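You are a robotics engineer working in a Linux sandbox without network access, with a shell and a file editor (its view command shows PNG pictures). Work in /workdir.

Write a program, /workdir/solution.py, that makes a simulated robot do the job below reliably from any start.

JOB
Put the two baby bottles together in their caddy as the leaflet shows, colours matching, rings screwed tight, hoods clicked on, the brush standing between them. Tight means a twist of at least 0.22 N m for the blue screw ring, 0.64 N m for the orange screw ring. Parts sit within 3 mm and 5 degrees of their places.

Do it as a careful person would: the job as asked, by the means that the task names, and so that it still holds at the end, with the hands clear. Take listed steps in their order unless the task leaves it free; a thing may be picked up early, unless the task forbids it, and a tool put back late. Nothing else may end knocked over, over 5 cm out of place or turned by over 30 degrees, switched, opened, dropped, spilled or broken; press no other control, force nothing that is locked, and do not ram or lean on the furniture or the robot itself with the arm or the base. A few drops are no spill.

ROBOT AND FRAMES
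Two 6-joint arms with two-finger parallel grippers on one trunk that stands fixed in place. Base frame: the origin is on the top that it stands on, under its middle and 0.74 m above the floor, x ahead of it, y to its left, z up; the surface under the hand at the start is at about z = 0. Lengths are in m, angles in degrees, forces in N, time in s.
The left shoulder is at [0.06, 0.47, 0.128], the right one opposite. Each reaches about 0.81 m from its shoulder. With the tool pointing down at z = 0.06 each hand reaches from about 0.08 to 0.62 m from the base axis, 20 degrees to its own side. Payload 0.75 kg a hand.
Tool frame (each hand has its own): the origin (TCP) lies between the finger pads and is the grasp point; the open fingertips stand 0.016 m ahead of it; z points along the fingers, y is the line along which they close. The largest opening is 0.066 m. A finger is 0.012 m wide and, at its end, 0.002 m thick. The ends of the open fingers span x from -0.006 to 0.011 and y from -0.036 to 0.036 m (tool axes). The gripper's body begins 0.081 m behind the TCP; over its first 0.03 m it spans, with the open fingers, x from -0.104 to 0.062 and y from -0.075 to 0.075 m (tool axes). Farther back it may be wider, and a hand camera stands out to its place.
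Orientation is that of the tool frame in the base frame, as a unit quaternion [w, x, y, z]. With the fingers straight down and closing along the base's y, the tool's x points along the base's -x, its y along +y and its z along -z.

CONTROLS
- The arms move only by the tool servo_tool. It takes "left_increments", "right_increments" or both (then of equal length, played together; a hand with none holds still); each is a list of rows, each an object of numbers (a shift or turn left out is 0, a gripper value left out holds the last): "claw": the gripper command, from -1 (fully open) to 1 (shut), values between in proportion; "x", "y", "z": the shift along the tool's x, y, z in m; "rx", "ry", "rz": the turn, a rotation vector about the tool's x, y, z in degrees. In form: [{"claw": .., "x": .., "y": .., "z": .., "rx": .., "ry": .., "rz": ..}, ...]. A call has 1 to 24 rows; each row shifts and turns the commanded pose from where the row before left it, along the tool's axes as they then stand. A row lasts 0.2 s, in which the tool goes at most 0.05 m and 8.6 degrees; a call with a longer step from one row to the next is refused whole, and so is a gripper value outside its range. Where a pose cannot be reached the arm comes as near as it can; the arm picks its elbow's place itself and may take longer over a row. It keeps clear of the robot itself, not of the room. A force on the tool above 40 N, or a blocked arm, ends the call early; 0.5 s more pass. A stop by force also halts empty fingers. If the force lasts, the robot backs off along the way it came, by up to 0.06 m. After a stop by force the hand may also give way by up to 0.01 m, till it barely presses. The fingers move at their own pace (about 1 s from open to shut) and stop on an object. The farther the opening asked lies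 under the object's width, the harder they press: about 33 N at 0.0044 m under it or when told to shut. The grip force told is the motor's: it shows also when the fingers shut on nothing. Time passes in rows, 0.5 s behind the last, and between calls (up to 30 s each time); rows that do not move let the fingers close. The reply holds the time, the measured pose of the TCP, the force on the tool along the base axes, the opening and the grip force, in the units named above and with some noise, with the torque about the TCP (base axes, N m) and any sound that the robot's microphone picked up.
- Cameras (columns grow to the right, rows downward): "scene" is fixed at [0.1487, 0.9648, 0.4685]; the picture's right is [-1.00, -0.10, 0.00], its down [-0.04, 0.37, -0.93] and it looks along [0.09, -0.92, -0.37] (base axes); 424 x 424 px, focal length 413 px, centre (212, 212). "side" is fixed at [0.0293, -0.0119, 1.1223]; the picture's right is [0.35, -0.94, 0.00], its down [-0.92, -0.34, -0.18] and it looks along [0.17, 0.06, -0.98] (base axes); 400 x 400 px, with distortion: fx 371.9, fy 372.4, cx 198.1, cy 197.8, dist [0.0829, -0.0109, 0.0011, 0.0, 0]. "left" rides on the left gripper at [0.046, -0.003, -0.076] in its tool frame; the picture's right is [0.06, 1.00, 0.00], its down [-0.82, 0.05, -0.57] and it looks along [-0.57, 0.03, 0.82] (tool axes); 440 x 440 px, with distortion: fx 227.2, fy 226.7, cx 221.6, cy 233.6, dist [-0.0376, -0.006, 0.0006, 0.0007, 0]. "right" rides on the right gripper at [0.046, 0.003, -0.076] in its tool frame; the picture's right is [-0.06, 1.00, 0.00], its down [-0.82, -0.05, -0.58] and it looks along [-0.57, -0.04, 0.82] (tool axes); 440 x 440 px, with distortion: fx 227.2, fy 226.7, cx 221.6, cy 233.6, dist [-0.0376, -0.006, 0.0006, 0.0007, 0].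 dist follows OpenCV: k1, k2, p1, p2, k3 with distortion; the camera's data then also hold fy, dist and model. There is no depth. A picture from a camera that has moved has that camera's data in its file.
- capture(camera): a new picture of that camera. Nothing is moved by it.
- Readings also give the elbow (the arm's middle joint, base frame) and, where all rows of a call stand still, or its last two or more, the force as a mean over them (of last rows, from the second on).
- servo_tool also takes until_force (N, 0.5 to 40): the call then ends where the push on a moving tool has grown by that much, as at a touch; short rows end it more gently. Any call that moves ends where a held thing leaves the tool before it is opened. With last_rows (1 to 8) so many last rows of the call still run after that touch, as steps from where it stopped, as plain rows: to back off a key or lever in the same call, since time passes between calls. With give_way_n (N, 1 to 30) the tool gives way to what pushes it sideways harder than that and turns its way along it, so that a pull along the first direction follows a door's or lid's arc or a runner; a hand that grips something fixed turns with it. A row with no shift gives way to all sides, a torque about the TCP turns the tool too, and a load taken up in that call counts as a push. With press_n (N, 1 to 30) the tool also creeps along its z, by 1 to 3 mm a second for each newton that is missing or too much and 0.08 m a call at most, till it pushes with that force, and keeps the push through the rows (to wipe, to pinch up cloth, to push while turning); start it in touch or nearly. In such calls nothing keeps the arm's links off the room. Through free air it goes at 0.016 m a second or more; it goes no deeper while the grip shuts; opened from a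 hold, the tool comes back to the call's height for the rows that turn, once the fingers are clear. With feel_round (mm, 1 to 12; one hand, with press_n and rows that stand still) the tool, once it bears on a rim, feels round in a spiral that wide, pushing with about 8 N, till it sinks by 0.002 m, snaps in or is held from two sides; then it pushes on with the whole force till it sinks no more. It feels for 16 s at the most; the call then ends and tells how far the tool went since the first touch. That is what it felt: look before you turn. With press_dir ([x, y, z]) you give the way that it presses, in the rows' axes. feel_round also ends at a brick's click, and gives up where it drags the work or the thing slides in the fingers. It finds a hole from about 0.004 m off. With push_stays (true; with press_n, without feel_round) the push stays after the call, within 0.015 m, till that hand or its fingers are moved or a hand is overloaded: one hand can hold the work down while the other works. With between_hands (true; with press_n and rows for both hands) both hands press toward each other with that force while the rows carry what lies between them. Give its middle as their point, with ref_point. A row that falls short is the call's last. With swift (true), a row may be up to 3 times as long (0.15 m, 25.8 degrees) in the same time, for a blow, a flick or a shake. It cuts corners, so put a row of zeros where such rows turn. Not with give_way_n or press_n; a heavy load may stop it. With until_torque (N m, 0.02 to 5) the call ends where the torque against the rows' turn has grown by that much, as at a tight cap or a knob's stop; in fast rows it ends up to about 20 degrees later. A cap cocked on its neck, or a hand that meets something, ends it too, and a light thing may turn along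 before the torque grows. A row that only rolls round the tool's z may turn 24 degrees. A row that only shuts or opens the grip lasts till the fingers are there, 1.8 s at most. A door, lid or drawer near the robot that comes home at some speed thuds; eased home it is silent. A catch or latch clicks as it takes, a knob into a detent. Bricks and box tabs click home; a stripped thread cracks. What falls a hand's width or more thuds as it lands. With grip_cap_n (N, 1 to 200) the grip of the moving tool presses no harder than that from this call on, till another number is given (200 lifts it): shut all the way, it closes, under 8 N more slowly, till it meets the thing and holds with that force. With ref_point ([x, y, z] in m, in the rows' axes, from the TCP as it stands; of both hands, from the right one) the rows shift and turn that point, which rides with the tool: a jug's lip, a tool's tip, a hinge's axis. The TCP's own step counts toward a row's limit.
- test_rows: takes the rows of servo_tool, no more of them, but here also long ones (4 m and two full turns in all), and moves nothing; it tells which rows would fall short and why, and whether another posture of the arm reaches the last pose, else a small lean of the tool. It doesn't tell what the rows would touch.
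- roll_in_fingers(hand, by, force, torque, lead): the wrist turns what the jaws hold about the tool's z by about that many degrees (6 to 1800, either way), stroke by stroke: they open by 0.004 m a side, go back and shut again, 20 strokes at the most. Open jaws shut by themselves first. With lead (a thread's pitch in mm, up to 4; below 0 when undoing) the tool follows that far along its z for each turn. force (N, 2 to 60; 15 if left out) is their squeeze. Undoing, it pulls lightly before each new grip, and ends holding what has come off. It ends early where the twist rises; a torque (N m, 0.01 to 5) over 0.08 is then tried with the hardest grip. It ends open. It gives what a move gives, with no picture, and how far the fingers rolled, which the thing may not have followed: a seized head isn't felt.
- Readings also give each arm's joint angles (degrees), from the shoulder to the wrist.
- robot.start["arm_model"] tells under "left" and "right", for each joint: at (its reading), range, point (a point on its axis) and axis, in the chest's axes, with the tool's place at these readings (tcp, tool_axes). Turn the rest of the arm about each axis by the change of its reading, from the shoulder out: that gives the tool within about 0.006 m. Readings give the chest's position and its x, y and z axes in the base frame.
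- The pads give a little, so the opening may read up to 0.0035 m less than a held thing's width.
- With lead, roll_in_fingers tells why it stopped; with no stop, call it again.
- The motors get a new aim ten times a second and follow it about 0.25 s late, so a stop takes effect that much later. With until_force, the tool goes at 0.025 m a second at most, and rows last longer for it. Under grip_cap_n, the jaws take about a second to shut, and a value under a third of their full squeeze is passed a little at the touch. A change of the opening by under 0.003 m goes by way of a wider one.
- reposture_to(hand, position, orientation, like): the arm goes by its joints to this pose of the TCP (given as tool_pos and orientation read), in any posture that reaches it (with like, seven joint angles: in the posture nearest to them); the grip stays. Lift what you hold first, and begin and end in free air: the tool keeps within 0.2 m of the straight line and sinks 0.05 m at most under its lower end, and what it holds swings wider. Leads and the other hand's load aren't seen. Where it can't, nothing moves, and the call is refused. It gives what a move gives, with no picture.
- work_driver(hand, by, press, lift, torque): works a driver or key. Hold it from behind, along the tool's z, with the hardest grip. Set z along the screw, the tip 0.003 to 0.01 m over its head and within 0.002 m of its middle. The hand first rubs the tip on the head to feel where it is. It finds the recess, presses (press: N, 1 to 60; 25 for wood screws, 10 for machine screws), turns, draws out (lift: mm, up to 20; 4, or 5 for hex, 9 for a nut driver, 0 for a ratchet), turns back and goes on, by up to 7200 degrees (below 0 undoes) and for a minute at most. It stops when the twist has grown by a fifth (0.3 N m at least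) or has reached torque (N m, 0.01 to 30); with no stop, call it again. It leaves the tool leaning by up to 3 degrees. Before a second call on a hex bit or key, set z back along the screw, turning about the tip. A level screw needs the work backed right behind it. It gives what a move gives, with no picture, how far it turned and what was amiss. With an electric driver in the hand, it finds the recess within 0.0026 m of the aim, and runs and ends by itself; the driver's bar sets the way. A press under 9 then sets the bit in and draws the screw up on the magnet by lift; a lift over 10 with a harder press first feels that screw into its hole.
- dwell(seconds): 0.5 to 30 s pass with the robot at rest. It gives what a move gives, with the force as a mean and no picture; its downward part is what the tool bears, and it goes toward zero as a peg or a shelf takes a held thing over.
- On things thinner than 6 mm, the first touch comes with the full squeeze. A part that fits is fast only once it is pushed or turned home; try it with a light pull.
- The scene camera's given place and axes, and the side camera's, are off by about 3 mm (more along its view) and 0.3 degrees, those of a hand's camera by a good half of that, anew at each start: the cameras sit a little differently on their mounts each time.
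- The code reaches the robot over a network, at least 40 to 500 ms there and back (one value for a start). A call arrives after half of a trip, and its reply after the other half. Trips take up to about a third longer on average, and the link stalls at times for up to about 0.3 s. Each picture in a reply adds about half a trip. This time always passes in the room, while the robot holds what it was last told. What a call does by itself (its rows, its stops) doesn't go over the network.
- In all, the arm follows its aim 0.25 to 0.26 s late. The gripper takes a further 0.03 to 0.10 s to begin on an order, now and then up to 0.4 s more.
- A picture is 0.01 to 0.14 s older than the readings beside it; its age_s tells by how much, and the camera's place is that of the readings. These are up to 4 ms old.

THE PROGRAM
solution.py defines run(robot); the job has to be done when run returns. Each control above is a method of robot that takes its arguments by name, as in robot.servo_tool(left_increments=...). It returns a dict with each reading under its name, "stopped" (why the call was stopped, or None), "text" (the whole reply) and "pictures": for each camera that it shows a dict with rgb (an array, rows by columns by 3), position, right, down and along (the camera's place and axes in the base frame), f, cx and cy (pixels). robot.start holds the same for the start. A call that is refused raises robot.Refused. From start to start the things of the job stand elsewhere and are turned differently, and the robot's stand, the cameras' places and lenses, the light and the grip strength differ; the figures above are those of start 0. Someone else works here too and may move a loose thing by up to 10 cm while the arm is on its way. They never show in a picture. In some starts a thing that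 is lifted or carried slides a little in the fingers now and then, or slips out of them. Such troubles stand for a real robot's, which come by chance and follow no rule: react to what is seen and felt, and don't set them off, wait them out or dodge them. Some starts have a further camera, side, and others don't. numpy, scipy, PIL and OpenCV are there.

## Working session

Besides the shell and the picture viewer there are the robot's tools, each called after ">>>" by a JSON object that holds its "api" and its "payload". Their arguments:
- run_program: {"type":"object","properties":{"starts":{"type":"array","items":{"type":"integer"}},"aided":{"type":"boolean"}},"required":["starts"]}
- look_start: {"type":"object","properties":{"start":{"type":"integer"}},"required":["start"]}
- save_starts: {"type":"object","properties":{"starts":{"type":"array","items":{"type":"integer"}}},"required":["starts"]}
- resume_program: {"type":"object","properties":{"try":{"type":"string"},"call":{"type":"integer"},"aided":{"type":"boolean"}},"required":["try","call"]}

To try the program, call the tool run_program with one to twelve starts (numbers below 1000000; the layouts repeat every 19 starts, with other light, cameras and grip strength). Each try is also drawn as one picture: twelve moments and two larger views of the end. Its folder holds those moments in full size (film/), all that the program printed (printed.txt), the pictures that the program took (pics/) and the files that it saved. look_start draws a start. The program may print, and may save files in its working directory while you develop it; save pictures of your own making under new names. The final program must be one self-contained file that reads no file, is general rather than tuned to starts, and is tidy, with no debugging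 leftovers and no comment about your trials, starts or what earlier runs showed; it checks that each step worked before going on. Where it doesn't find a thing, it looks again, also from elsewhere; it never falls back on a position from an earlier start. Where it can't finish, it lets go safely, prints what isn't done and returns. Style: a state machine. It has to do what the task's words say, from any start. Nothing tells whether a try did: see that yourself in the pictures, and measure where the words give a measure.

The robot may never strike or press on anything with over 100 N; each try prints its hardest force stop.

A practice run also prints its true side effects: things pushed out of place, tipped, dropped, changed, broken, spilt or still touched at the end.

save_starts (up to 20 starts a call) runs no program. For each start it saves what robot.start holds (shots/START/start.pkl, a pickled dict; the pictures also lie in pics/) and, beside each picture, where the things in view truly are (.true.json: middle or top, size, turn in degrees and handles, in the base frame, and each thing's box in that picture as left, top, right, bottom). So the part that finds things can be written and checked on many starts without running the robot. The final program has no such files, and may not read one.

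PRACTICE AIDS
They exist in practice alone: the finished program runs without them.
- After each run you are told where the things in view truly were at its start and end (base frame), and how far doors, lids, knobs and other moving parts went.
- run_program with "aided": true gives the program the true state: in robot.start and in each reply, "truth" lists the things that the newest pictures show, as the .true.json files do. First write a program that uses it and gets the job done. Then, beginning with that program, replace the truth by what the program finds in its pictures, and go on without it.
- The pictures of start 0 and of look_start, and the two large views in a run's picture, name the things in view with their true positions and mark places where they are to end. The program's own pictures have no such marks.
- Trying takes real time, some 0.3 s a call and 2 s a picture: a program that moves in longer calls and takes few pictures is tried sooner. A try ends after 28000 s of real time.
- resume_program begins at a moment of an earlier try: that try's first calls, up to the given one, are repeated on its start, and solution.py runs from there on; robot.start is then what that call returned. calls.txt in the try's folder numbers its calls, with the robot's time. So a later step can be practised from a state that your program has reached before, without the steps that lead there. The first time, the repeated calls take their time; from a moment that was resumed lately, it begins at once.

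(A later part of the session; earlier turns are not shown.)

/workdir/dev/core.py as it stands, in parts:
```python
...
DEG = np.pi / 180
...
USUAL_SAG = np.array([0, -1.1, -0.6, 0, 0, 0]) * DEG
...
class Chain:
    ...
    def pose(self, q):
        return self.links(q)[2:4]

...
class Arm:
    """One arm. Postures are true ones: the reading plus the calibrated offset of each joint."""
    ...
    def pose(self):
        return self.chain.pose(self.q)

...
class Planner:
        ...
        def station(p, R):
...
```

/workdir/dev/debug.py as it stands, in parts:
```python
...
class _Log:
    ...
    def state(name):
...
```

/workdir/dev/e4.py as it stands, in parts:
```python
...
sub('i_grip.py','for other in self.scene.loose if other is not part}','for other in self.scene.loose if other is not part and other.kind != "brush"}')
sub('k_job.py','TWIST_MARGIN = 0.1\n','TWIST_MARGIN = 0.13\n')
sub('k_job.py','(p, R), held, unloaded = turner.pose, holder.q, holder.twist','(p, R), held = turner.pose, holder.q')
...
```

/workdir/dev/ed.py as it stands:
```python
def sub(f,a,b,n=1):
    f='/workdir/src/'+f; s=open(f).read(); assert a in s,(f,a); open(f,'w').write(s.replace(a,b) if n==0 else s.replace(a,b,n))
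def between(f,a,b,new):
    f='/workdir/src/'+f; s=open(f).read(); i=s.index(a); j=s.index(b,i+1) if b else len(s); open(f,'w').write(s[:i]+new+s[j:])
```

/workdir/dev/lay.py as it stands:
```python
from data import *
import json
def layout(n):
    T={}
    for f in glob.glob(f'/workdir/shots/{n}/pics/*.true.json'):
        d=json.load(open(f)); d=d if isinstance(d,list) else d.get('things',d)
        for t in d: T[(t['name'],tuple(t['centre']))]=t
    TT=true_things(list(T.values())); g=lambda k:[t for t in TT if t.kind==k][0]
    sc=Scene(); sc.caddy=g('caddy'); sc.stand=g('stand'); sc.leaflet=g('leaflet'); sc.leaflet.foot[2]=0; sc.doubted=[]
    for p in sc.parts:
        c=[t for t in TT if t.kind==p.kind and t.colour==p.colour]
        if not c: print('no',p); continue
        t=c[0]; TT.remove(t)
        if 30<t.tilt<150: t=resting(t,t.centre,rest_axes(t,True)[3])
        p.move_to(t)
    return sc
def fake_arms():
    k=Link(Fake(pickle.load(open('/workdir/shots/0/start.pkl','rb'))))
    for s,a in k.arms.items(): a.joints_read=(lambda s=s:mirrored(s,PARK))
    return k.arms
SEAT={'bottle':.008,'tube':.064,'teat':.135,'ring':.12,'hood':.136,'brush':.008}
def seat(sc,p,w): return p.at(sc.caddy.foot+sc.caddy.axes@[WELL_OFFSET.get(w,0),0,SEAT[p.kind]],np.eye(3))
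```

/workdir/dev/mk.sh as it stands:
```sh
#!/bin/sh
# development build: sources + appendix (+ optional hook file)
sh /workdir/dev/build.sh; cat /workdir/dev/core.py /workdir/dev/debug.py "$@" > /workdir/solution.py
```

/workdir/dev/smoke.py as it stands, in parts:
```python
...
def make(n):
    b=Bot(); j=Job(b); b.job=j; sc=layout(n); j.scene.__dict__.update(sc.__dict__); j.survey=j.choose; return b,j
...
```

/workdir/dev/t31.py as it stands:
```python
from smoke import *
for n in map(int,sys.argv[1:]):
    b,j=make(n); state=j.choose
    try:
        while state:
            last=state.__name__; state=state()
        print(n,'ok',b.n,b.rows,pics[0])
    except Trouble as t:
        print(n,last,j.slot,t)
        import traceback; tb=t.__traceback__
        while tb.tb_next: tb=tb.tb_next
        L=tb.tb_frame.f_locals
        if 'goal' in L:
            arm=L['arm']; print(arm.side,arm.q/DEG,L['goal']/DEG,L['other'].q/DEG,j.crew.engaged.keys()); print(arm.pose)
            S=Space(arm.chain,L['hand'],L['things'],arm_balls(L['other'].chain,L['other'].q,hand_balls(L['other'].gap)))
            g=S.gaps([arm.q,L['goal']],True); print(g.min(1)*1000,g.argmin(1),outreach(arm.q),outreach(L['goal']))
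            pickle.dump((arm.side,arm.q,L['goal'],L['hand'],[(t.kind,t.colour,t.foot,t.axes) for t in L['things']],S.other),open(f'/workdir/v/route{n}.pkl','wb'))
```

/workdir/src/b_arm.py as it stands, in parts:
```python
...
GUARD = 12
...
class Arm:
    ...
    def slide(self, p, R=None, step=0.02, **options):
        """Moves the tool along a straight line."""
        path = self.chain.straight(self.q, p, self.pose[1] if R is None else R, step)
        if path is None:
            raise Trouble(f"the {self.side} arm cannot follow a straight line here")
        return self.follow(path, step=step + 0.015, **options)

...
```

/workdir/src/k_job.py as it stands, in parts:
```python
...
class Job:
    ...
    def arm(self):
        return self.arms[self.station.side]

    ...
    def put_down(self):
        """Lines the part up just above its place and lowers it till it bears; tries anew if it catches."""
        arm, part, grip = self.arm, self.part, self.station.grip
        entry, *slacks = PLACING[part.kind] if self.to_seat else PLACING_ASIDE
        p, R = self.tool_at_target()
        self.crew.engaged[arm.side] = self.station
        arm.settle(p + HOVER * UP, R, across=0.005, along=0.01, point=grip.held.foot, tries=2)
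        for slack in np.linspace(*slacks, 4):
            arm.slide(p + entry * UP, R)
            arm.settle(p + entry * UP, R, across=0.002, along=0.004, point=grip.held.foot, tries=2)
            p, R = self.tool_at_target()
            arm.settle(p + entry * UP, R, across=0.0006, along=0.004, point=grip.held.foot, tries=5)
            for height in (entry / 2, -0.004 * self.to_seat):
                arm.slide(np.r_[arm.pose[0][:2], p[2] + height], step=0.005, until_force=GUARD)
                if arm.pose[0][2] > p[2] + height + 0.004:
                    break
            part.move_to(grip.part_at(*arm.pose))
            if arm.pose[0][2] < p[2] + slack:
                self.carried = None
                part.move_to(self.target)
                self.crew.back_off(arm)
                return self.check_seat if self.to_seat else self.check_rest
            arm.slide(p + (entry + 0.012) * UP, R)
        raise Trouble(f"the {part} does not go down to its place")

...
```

```bash
cd /workdir/dev; cat smoke.py; cat ../src/b_arm.py
```

```text
"""Kinematic fake robot, faked vision: only catches python errors and planning failures."""
import sys, core
from lay import *
class Bot:
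    class Refused(Exception): pass
    def __init__(s):
        s.q={d:mirrored(d,PARK)+USUAL_SAG for d in SIDES}; s.gap={d:.066 for d in SIDES}; s.n=0; s.job=None; s.tw=0; s.start=s.reply(); s.rows=0
    def reply(s,text=''):
        r={'stopped':None,'text':text,'time':s.n}
        for d in SIDES:
            q=s.q[d]-USUAL_SAG; p,R=Chain(d).pose(q)
            r.update({f'{d}_tool_pos':p,f'{d}_orientation':np.roll(Rotation.from_matrix(R).as_quat(),1),f'{d}_finger_gap':s.gap[d],f'{d}_ft_force':[0,0,0],f'{d}_ft_torque':[0,0,-s.tw],f'{d}_joint angles':np.insert(q*JOINT_SIGN[d]/DEG,2,0)})
        return r
    def servo_tool(s,**k):
        s.n+=1
        d='left' if 'left_increments' in k else 'right'
        for row in k[d+'_increments']:
            s.rows+=1
            p,R=Chain(d).pose(s.q[d]); g=lambda *a:np.array([row.get(x,0) for x in a])
            q=Chain(d).posture(p+R@g('x','y','z'),R@turn(g('rx','ry','rz')*DEG),s.q[d][4]<0); assert q is not None; s.q[d]=q
            if 'claw' in row:
                s.gap[d]=(1-row['claw'])/2*.066
                if s.gap[d]==0: s.gap[d]=max(s.job.crew.engaged[d].grip.width-.001,0) if d in s.job.crew.engaged else 0
        s.tw+=.05*(len(s.job.crew.engaged)==2)
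        return s.reply('heard: snap' if s.job.slot and s.job.slot[0]=='hood' and s.n%7==0 else '')
    def reposture_to(s,hand,position,orientation,like):
        s.n+=1; s.q[hand]=np.delete(like,2)*DEG*JOINT_SIGN[hand]; return s.reply()
class V:
    def __init__(s,arm): s.tool=arm.pose; s.eye=s.tool[0]
pics=[0]
def look(s,arm): pics[0]+=1; return V(arm)
Crew.look=look
core.best_fit=lambda g,v,so,reach=0:(g[0][0].at(g[0][0].foot),.9)
core.fitted=lambda t,*a,**k:(t.at(t.foot),.9)
core.held_fit=lambda t,*a,**k:(t.at(t.foot),.9)
core.best_views=lambda v,*a:v
core.tracked_caddy=lambda c,*a:(c.at(c.foot),300,300)
def make(n):
    b=Bot(); j=Job(b); b.job=j; sc=layout(n); j.scene.__dict__.update(sc.__dict__); j.survey=j.choose; return b,j
if __name__=='__main__':
    for n in map(int,sys.argv[1:]):
        b,j=make(n); t=time.time(); pics[0]=0; j.run(); print(n,'calls',b.n,'rows',b.rows,'pics',pics[0],'troubles',j.troubles,'cpu %.0f'%(time.time()-t),flush=True)
# ---------------------------------------------------------------------------------------- arms

SHOULDER = {"left": np.array([0.06, 0.47, 0.1279]), "right": np.array([0.06, -0.47, 0.1279])}
JOINT_SIGN = {"left": np.array([-1.0, 1, 1, -1, 1, -1]), "right": np.ones(6)}
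UPPER_ARM, UPPER_ARM_BEND, FOREARM, HAND = 0.30585, 11.22 * DEG, 0.3, 0.1998
JOINT_LOW = np.array([-170, -100, 18, -168, -101, -168]) * DEG
JOINT_HIGH = np.array([170, 68, 170, 168, 122, 168]) * DEG
STRAIGHT_WRIST = 12 * DEG
FRICTION_BAND = np.array([0.22, 0.55, 0.42, 0.06, 0.06, 0.2]) * DEG
JOINT_STIFFNESS = np.array([43.0, 265, 227, 78, 37, 10.4])
AIM_SCATTER = 0.14 * DEG
USUAL_SAG = np.array([0, -1.1, -0.6, 0, 0, 0]) * DEG
SAG_RANGE = np.array([0.6, 1.4, 1.2, 0.8, 0.8, 0.8]) * DEG
FULL_GAP = 0.066
GUARD = 12
ASKED_STOPS = ("as much as was asked", "the amount asked")


def within_limits(q, spare=0.0):
    return q is not None and (q > JOINT_LOW + spare).all() and (q < JOINT_HIGH - spare).all() and abs(q[4]) > STRAIGHT_WRIST + spare


def outreach(q):
    """How far the wrist stands out from the arm's upright axis."""
    return UPPER_ARM * np.sin(q[1] + UPPER_ARM_BEND) + FOREARM * np.sin(q[1] + q[2])


def flipped(q):
    """The other posture of the wrist for the same pose of the tool."""
    return np.array([*q[:3], wrap(q[3] + np.pi), -q[4], wrap(q[5] + np.pi)])


class Chain:
    """The kinematics of one arm, whose base may be shifted and tilted a little."""

    def __init__(self, side, base_error=np.zeros(5)):
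        self.shoulder, self.base = SHOULDER[side] + base_error[:3], turn([*base_error[3:], 0])

    def links(self, q):
        """Elbow, wrist, TCP, tool axes and the six joint axes."""
        waist = self.base @ about_z(q[0])
        elbow = self.shoulder + waist @ about_y(q[1] + UPPER_ARM_BEND)[:, 2] * UPPER_ARM
        fore = waist @ about_y(q[1] + q[2])
        wrist = elbow + fore[:, 2] * FOREARM
        hand = fore @ about_z(q[3]) @ about_y(q[4])
        axes = np.array([waist[:, 2], waist[:, 1], waist[:, 1], fore[:, 2], hand[:, 1], hand[:, 2]])
        return elbow, wrist, wrist + hand[:, 2] * HAND, hand @ about_z(q[5]), axes

    def pose(self, q):
        return self.links(q)[2:4]

    def jacobian(self, q):
        elbow, wrist, tcp, _, axes = self.links(q)
        pivots = np.array([self.shoulder, self.shoulder, elbow, wrist, wrist, wrist])
        return np.vstack([cross(axes, tcp - pivots).T, axes.T])

    def posture(self, p, R, bent_back=False):
        """The joint angles that put the tool at p, R, or None."""
        w = (p - R[:, 2] * HAND - self.shoulder) @ self.base
        reach = np.hypot(w[0], w[1])
        c = (reach ** 2 + w[2] ** 2 - UPPER_ARM ** 2 - FOREARM ** 2) / (2 * UPPER_ARM * FOREARM)
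        if abs(c) > 1:
            return None
        bend, waist = np.arccos(c), np.arctan2(w[1], w[0])
        lean = np.arctan2(reach, w[2]) - np.arctan2(FOREARM * np.sin(bend), UPPER_ARM + FOREARM * np.cos(bend))
        M = (self.base @ about_z(waist) @ about_y(lean + bend)).T @ R
        q = np.array([waist, lean - UPPER_ARM_BEND, bend + UPPER_ARM_BEND, np.arctan2(M[1, 2], M[0, 2]),
                      np.arccos(np.clip(M[2, 2], -1, 1)), np.arctan2(M[2, 1], -M[2, 0])])
        return flipped(q) if bent_back else q

    def straight(self, q, p, R, step=0.02, spare=-4 * DEG):
        """Postures along the straight way from q to the pose p, R, or None where it breaks off."""
        p0, R0 = self.pose(q)
        swing = turn_of(R0.T @ R)
        count = max(1, int(np.ceil(max(norm(p - p0) / step, norm(swing) / (6 * DEG)))))
        path = []
        for t in np.arange(1, count + 1) / count:
            following = self.posture(p0 + (p - p0) * t, R0 @ turn(swing * t), q[4] < 0)
            if not within_limits(following, spare) or np.abs(following - q).max() > 30 * DEG:
                return None
            q = following
            path.append(q)
        return path


class Arm:
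    """One arm. Postures are true ones: the reading plus the calibrated offset of each joint."""

    def __init__(self, link, side):
        self.link, self.side = link, side
        self.nominal = Chain(side)
        self.calibrate(np.zeros(17))
        self.sag = USUAL_SAG.copy()
        self.aim, self.aim_known, self.gap_asked = self.joints_read(), False, None

    def calibrate(self, errors):
        """Takes the errors of the six joints, of the camera's mount (six) and of the base (five)."""
        self.errors, self.offset, self.chain = errors, errors[:6], Chain(self.side, errors[12:])

    def reading(self, name):
        return self.link.state[f"{self.side}_{name}"]

    def joints_read(self):
        """The joint readings, refined by the finer reading of the tool's pose."""
        coarse = np.array(self.reading("joint angles"))[[0, 1, 3, 4, 5, 6]] * DEG * JOINT_SIGN[self.side]
        R = Rotation.from_quat(np.roll(self.reading("orientation"), -1)).as_matrix()
        p0, R0 = self.nominal.pose(coarse)
        weight = np.repeat([12.0, 0.7], 3)
        A = np.vstack([self.nominal.jacobian(coarse) * weight[:, None], np.eye(6)])
        b = np.r_[np.r_[self.reading("tool_pos") - p0, turn_of(R @ R0.T)] * weight, np.zeros(6)]
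        return coarse + np.linalg.lstsq(A, b, rcond=None)[0]

    @property
    def q(self):
        return self.joints_read() + self.offset

    @property
    def pose(self):
        return self.chain.pose(self.q)

    @property
    def gap(self):
        return self.reading("finger_gap")

    @property
    def force(self):
        return np.array(self.link.state.get(f"{self.side}_mean force", self.reading("ft_force")))

    @property
    def twist(self):
        """The torque on the tool about the vertical."""
        return self.reading("ft_torque")[2]

    def rows_to(self, aims, step):
        """Rows that take the commanded posture through the aims, none of them too long."""
        rows = []
        for aim in aims:
            start, count = self.aim, 1
            while True:
                poses = [self.nominal.pose(start + (aim - start) * i / count) for i in range(count + 1)]
                part = np.array([np.r_[A.T @ (b - a), turn_of(A.T @ B) / DEG] for (a, A), (b, B) in zip(poses, poses[1:])])
                excess = max(norm(part[:, :3]).max() / step, norm(part[:, 3:]).max() / 8.4)
                if excess <= 1:
                    break
                count = max(count + 1, int(count * excess))
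            rows += [dict(zip(("x", "y", "z", "rx", "ry", "rz"), map(float, row))) for row in part]
            self.aim = aim
        return rows

    def send(self, rows, **options):
        """Plays the rows; returns whether a touch or a twist that was asked for ended them."""
        for i in range(0, len(rows), 24):
            reply = self.link.call("servo_tool", **{f"{self.side}_increments": rows[i:i + 24]}, **options)
            stopped = reply["stopped"] or "out of reach" * ("out of reach" in reply["text"])
            if stopped:
                self.aim, self.aim_known = self.joints_read() + self.sag * ("now the measured" not in stopped), False
                self.gap_asked = None
                if not any(stop in stopped for stop in ASKED_STOPS):
                    raise Trouble(f"{self.side} arm: {stopped.split(';')[0]}")
                return True
        return False

    def follow(self, path, step=0.035, rest=2, load=np.zeros(6), **options):
        """Moves through the postures while the tool exerts a load (force and torque, base axes).

        Each joint is led by its friction band and by what it will give way under the load.
        """
        q, lead, aims = self.q, np.zeros(6), []
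        start = q
        for following in path:
            moved = np.abs(following - q) > 0.04 * DEG
            lead, q = np.where(moved, np.sign(following - q), lead), np.where(moved, following, q)
            torque = load @ self.chain.jacobian(following)
            friction = np.where(lead != 0, lead, np.clip(torque, -1, 1)) * FRICTION_BAND
            aims.append(following - self.offset + self.sag + friction + torque / JOINT_STIFFNESS)
        stopped = self.send(self.rows_to(aims, step) + [{}] * rest, **options)
        if rest >= 2 and not stopped and not load.any():
            surprise = np.clip(path[-1] - self.q, -0.8 * DEG, 0.8 * DEG)
            self.sag += surprise * np.abs(lead) * np.where(np.abs(path[-1] - start) > 3 * DEG, 0.7, 0.35)
            self.sag = np.clip(self.sag, USUAL_SAG - SAG_RANGE, USUAL_SAG + SAG_RANGE)
        return stopped

    def travel(self, corners):
        """Moves briskly through postures; where the wrist turns over, the robot leads it by its joints."""
        if not self.aim_known:
            self.reposture(self.q)
        path, q = [], self.q
        for corner in corners:
            if q[4] * corner[4] < 0:
                shares = np.clip((abs(q[4]) + np.array([-1, 1]) * STRAIGHT_WRIST) / abs(corner[4] - q[4]), 0, 1)
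                before, after = q + np.outer(shares, corner - q)
                self.follow(path + [before], step=0.045, rest=1)
                self.reposture(after)
                path, q = [], after
            path += [q + 0.93 * (corner - q)] * (corner is corners[-1]) + [corner]
            q = corner
        self.follow(path, step=0.045)

    def slide(self, p, R=None, step=0.02, **options):
        """Moves the tool along a straight line."""
        path = self.chain.straight(self.q, p, self.pose[1] if R is None else R, step)
        if path is None:
            raise Trouble(f"the {self.side} arm cannot follow a straight line here")
        return self.follow(path, step=step + 0.015, **options)

    def grope(self, p, R=None, step=0.01):
        """Slides toward a pose; returns whether a touch ends that twice, since friction can feign one."""
        return all(self.slide(p, R, step, until_force=GUARD) for _ in range(2))

    def reach_for(self, p, R):
        """Moves the tool toward a pose along a straight line, as far as the arm can."""
        start = self.pose[0]
        for share in (1, 0.8, 0.6, 0.4, 0.2):
            path = self.chain.straight(self.q, start + share * (p - start), R)
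            if path:
                self.follow(path)
                break

    def settle(self, p, R, across, along, point=np.zeros(3), tries=3):
        """Trims the pose until a point of the tool is where it would be with the tool at p, R.

        The big joints move only where the wrist cannot do it, since each move of theirs scatters.
        """
        weight = 1 / np.array([across, across, along, 1.6 * DEG, 1.6 * DEG, 2 * DEG])
        for _ in range(tries):
            q = self.q
            p0, R0 = self.chain.pose(q)
            error = np.r_[p + R @ point - p0 - R0 @ point, turn_of(R @ R0.T)] * weight
            if max(norm(error[:2]), abs(error[2]), norm(error[3:])) < 1:
                return True
            if norm(p - p0) > 0.012 or norm(turn_of(R @ R0.T)) > 5 * DEG:
                self.slide(p, R)
                continue
            J = self.chain.jacobian(q)
            J[:3] += cross(J[3:].T, R0 @ point).T
            J *= weight[:, None]
            choices = []
            for big in itertools.product((False, True), repeat=3):
                free = np.array(big + (True,) * 3)
                A = np.vstack([J[:, free], np.eye(free.sum()) / (10 * DEG)])
                change = np.zeros(6)
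                change[free] = np.linalg.lstsq(A, np.r_[error, np.zeros(free.sum())], rcond=None)[0]
                cost = np.sum((error - J @ change) ** 2) + 0.15 * np.sum((J[:, free] * AIM_SCATTER) ** 2)
                choices.append((cost, change))
            self.follow([q + min(choices, key=lambda c: c[0])[1]])
        return False

    def relax(self):
        """Commands the posture that the arm has, so that it stops pushing."""
        self.follow([self.q], rest=1)

    def set_gap(self, gap):
        if gap != self.gap_asked:
            self.gap_asked = gap
            self.send([{"claw": float(np.clip(1 - 2 * gap / FULL_GAP, -1, 1))}])

    def reposture(self, q):
        """Goes by the joints to a posture, which also makes the commanded pose known exactly."""
        aim = q - self.offset + self.sag
        p, R = self.nominal.pose(aim)
        self.link.call("reposture_to", hand=self.side, position=p.tolist(),
                       orientation=np.roll(Rotation.from_matrix(R).as_quat(), 1).tolist(),
                       like=np.insert(aim * JOINT_SIGN[self.side] / DEG, 2, 0).tolist())
        self.aim, self.aim_known = aim, True


class Link:
    """The connection to the robot, with its latest readings."""

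    def __init__(self, robot):
        self.robot, self.state, self.sounds = robot, robot.start, []
        self.arms = {side: Arm(self, side) for side in SIDES}

    def call(self, name, **arguments):
        try:
            reply = getattr(self.robot, name)(**arguments)
        except self.robot.Refused as refusal:
            raise Trouble(f"the robot refused {name}: {refusal}") from refusal
        if "left_tool_pos" in reply:
            self.state = reply
        self.sounds += [line for line in reply["text"].splitlines() if line.startswith("heard")]
        return reply

    def heard(self, sound):
        return any(sound in line for line in self.sounds)
```

```bash
cd /workdir/dev; export OMP_NUM_THREADS=1 OPENBLAS_NUM_THREADS=1; cat > t67.py <<'EOF'
from smoke import *
b,j=make(16); state=j.choose
sl=Arm.slide
def sl2(s,p,R=None,step=.02,**o):
    p0=s.pose[0]; r=sl(s,p,R,step,**o)
    if j.slot==('ring','blue') and last=='put_down': print(step,np.round(p0*1000,1),np.round(p*1000,1),np.round(s.pose[0]*1000,1),np.round(s.q/DEG),np.round((s.sag-USUAL_SAG)/DEG,2))
    return r
Arm.slide=sl2
try:
    while state:
        last=state.__name__; state=state()
except Trouble as t: print(t, j.station.grip.tilt/DEG)
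EOF
timeout 500 python3 t67.py | head -40
```

```text
0.02 [285.1  15.1 212.3] [281.9  16.2 170.3] [278.2  17.6 172.6] [-64.  30.  57.  -1.  93.  86.] [-0.01  0.34 -0.19  0.01  0.05 -0.19]
0.005 [282.3  15.6 165. ] [282.3  15.6 157.3] [282.1  16.6 161.6] [-64.  31.  58.  -0.  92.  86.] [ 0.02  0.13 -0.23  0.02 -0.    0.02]
0.02 [282.1  16.6 161.6] [281.9  16.2 182.3] [284.8  15.  179.8] [-63.  32.  53.  -1.  95.  87.] [-0.06 -0.11  0.22  0.04 -0.04 -0.05]
0.02 [284.8  15.  179.8] [281.9  16.2 170.3] [278.8  17.2 172.8] [-64.  30.  57.  -1.  93.  86.] [ 0.04  0.12 -0.23  0.04 -0.01  0.03]
0.005 [282.5  15.5 165.3] [282.5  15.5 157.3] [282.6  16.6 161.8] [-64.  31.  58.  -0.  91.  86.] [ 0.04  0.12 -0.24  0.05 -0.01  0.04]
0.02 [282.6  16.6 161.8] [281.9  16.2 182.3] [283.3  14.2 179.9] [-64.  32.  53.  -1.  95.  86.] [ 0.04 -0.12  0.22  0.05 -0.05  0.04]
0.02 [283.3  14.2 179.9] [281.9  16.2 170.3] [279.7  17.6 172.8] [-64.  30.  57.  -1.  93.  86.] [ 0.1   0.12 -0.23  0.05 -0.01  0.04]
0.005 [283.6  16.  165.4] [283.6  16.  157.3] [284.2  17.3 161.8] [-63.  31.  58.  -2.  91.  87.] [ 0.1   0.12 -0.24  0.06 -0.01 -0.04]
0.02 [284.2  17.3 161.8] [281.9  16.2 182.3] [282.5  13.8 179.9] [-64.  32.  53.  -1.  95.  86.] [ 0.14 -0.12  0.22  0.02 -0.05  0.04]
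0.02 [282.5  13.8 179.9] [281.9  16.2 170.3] [283.7  19.6 172.8] [-63.  30.  57.  -1.  93.  87.] [ 0.02  0.12 -0.23  0.03 -0.01 -0.04]
0.005 [282.2  15.4 165.4] [282.2  15.4 157.3] [281.7  16.1 161.8] [-63.  31.  58.  -1.  91.  87.] [-0.02  0.12 -0.24  0.02 -0.01 -0.05]
0.02 [281.7  16.1 161.8] [281.9  16.2 182.3] [281.3  13.2 179.9] [-64.  32.  53.  -1.  95.  86.] [ 0.06 -0.12  0.22 -0.01 -0.05  0.04]
the blue ring does not go down to its place 0.0
```

```bash
cd /workdir; grep -h "lowered" runs/03[45]_start*/out.txt | awk '{for(i=1;i<=NF;i++){if($i=="lag")l=$(i+1); if($i=="left")h=$(i+1)}; if(h>9) print l}' | sort -n | tr '\n' ' '
```

```text
-3.4 -2.6 -2.2 -1.3 -1.3 -0.8 -0.8 -0.7 -0.5 0.0 0.8 0.9 0.9 1.0 1.1 1.1 1.3 1.5 1.6 1.6 2.3 2.5 2.5 2.6 3.5 3.6 4.1 4.6 5.2 
```

```bash
cd /workdir; grep -h -B2 -A4 -E "lowered.*lag (3\.[56]|4\.[16]|5\.2) left [12][0-9]" runs/03[45]_start*/out.txt | grep -E "lowered|held|--" | cut -c1-190 | head -50
```

```text
    held pic 20 sup 0.81 shift [0.1, -0.1, -0.7] swing -0.0 gap 0.0121 err [0.2, -2.5, 2.0] tilt 0.7/1
    lowered [0.4, 0.4, -11.6] lag 4.1 left 19.1 foot off [0.4, 0.3, 19.1] F [1.6 3.1 1.3]
    held pic 21 sup 0.79 shift [-0.3, -0.3, -0.4] swing -0.1 gap 0.012 err [0.4, -3.6, 2.1] tilt 0.0/2
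    lowered [-0.4, -1.0, -17.6] lag -2.2 left 12.8 foot off [-0.3, 0.1, 12.8] F [2.3 5.  0.9]
    lowered [0.1, 1.2, -10.8] lag 6.0 left 2.0 foot off [0.2, 2.6, 2.0] F [0.3 1.  5.6]
--
    held pic 38 sup 0.71 shift [1.8, 0.0, -1.0] swing -1.6 gap 0.0122 err [-1.3, -1.1, 0.1] tilt 1.6/1
    held pic 39 sup 0.73 shift [-0.6, -0.1, 0.2] swing 1.3 gap 0.0122 err [-0.3, -0.4, 0.5] tilt 1.8/3
    lowered [0.1, 0.3, -1.1] lag 5.2 left 11.2 foot off [0.7, 1.3, 11.2] F [2.2 3.3 0.9]
    held pic 40 sup 0.76 shift [0.3, -0.1, -0.2] swing 0.8 gap 0.0122 err [-0.7, -1.1, 0.3] tilt 0.9/1
    lowered [-0.3, -0.3, -7.7] lag 0.9 left 6.9 foot off [-0.3, -1.7, 6.9] F [3.8 5.  0.7]
    lowered [-0.7, -0.3, -6.2] lag 0.7 left 0.7 foot off [-0.6, -1.4, 0.7] F [3.  3.5 3.5]
--
    held pic 39 sup 0.43 shift [0.9, -0.5, -0.2] swing 0.3 gap 0.0145 err [0.3, -0.8, -0.2] tilt 0.6/0
    held pic 40 sup 0.38 shift [1.1, -0.3, 0.2] swing 1.2 gap 0.0145 err [0.8, -1.1, -0.4] tilt 0.9/0
    lowered [1.1, -1.3, -3.3] lag 4.6 left 10.6 foot off [2.2, -2.6, 10.6] F [ 3.1 -3.5  0.8]
    held pic 41 sup 0.47 shift [0.2, -0.2, 0.0] swing 0.7 gap 0.0145 err [0.6, -1.1, -0.3] tilt 0.8/1
    lowered [0.4, -0.1, -6.6] lag -0.6 left 5.4 foot off [0.6, -0.9, 5.4] F [ 2.4 -2.8  0.9]
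    lowered [-0.4, 0.3, -5.1] lag 0.3 left 0.3 foot off [0.3, -0.6, 0.3] F [ 3.6 -4.1  4.4]
```

```bash
cd /workdir/dev; export OMP_NUM_THREADS=1 OPENBLAS_NUM_THREADS=1; cat > e1.py <<'EOF'
from ed import *
sub('k_job.py','''            for height in (entry / 2, -0.004 * self.to_seat):
                arm.slide(np.r_[arm.pose[0][:2], p[2] + height], step=0.005, until_force=GUARD)
                if arm.pose[0][2] > p[2] + height + 0.004:
                    break
''','''            if any(arm.sink_to(p[2] + entry / 2) for _ in range(2)):
                arm.sink_to(p[2] - 0.004 * self.to_seat)
''')
sub('b_arm.py','''    def reach_for(self, p, R):''','''    def sink_to(self, height):
        """Lowers the tool gently; returns whether it came down to about that height."""
        self.slide(np.r_[self.pose[0][:2], height], step=0.005, until_force=GUARD)
        return self.pose[0][2] < height + 0.004

    def reach_for(self, p, R):''')
EOF
python3 e1.py; sh mk.sh; timeout 500 python3 t31.py 16 | cut -c1-200
```

```text
16 ok 462 2289 65
```

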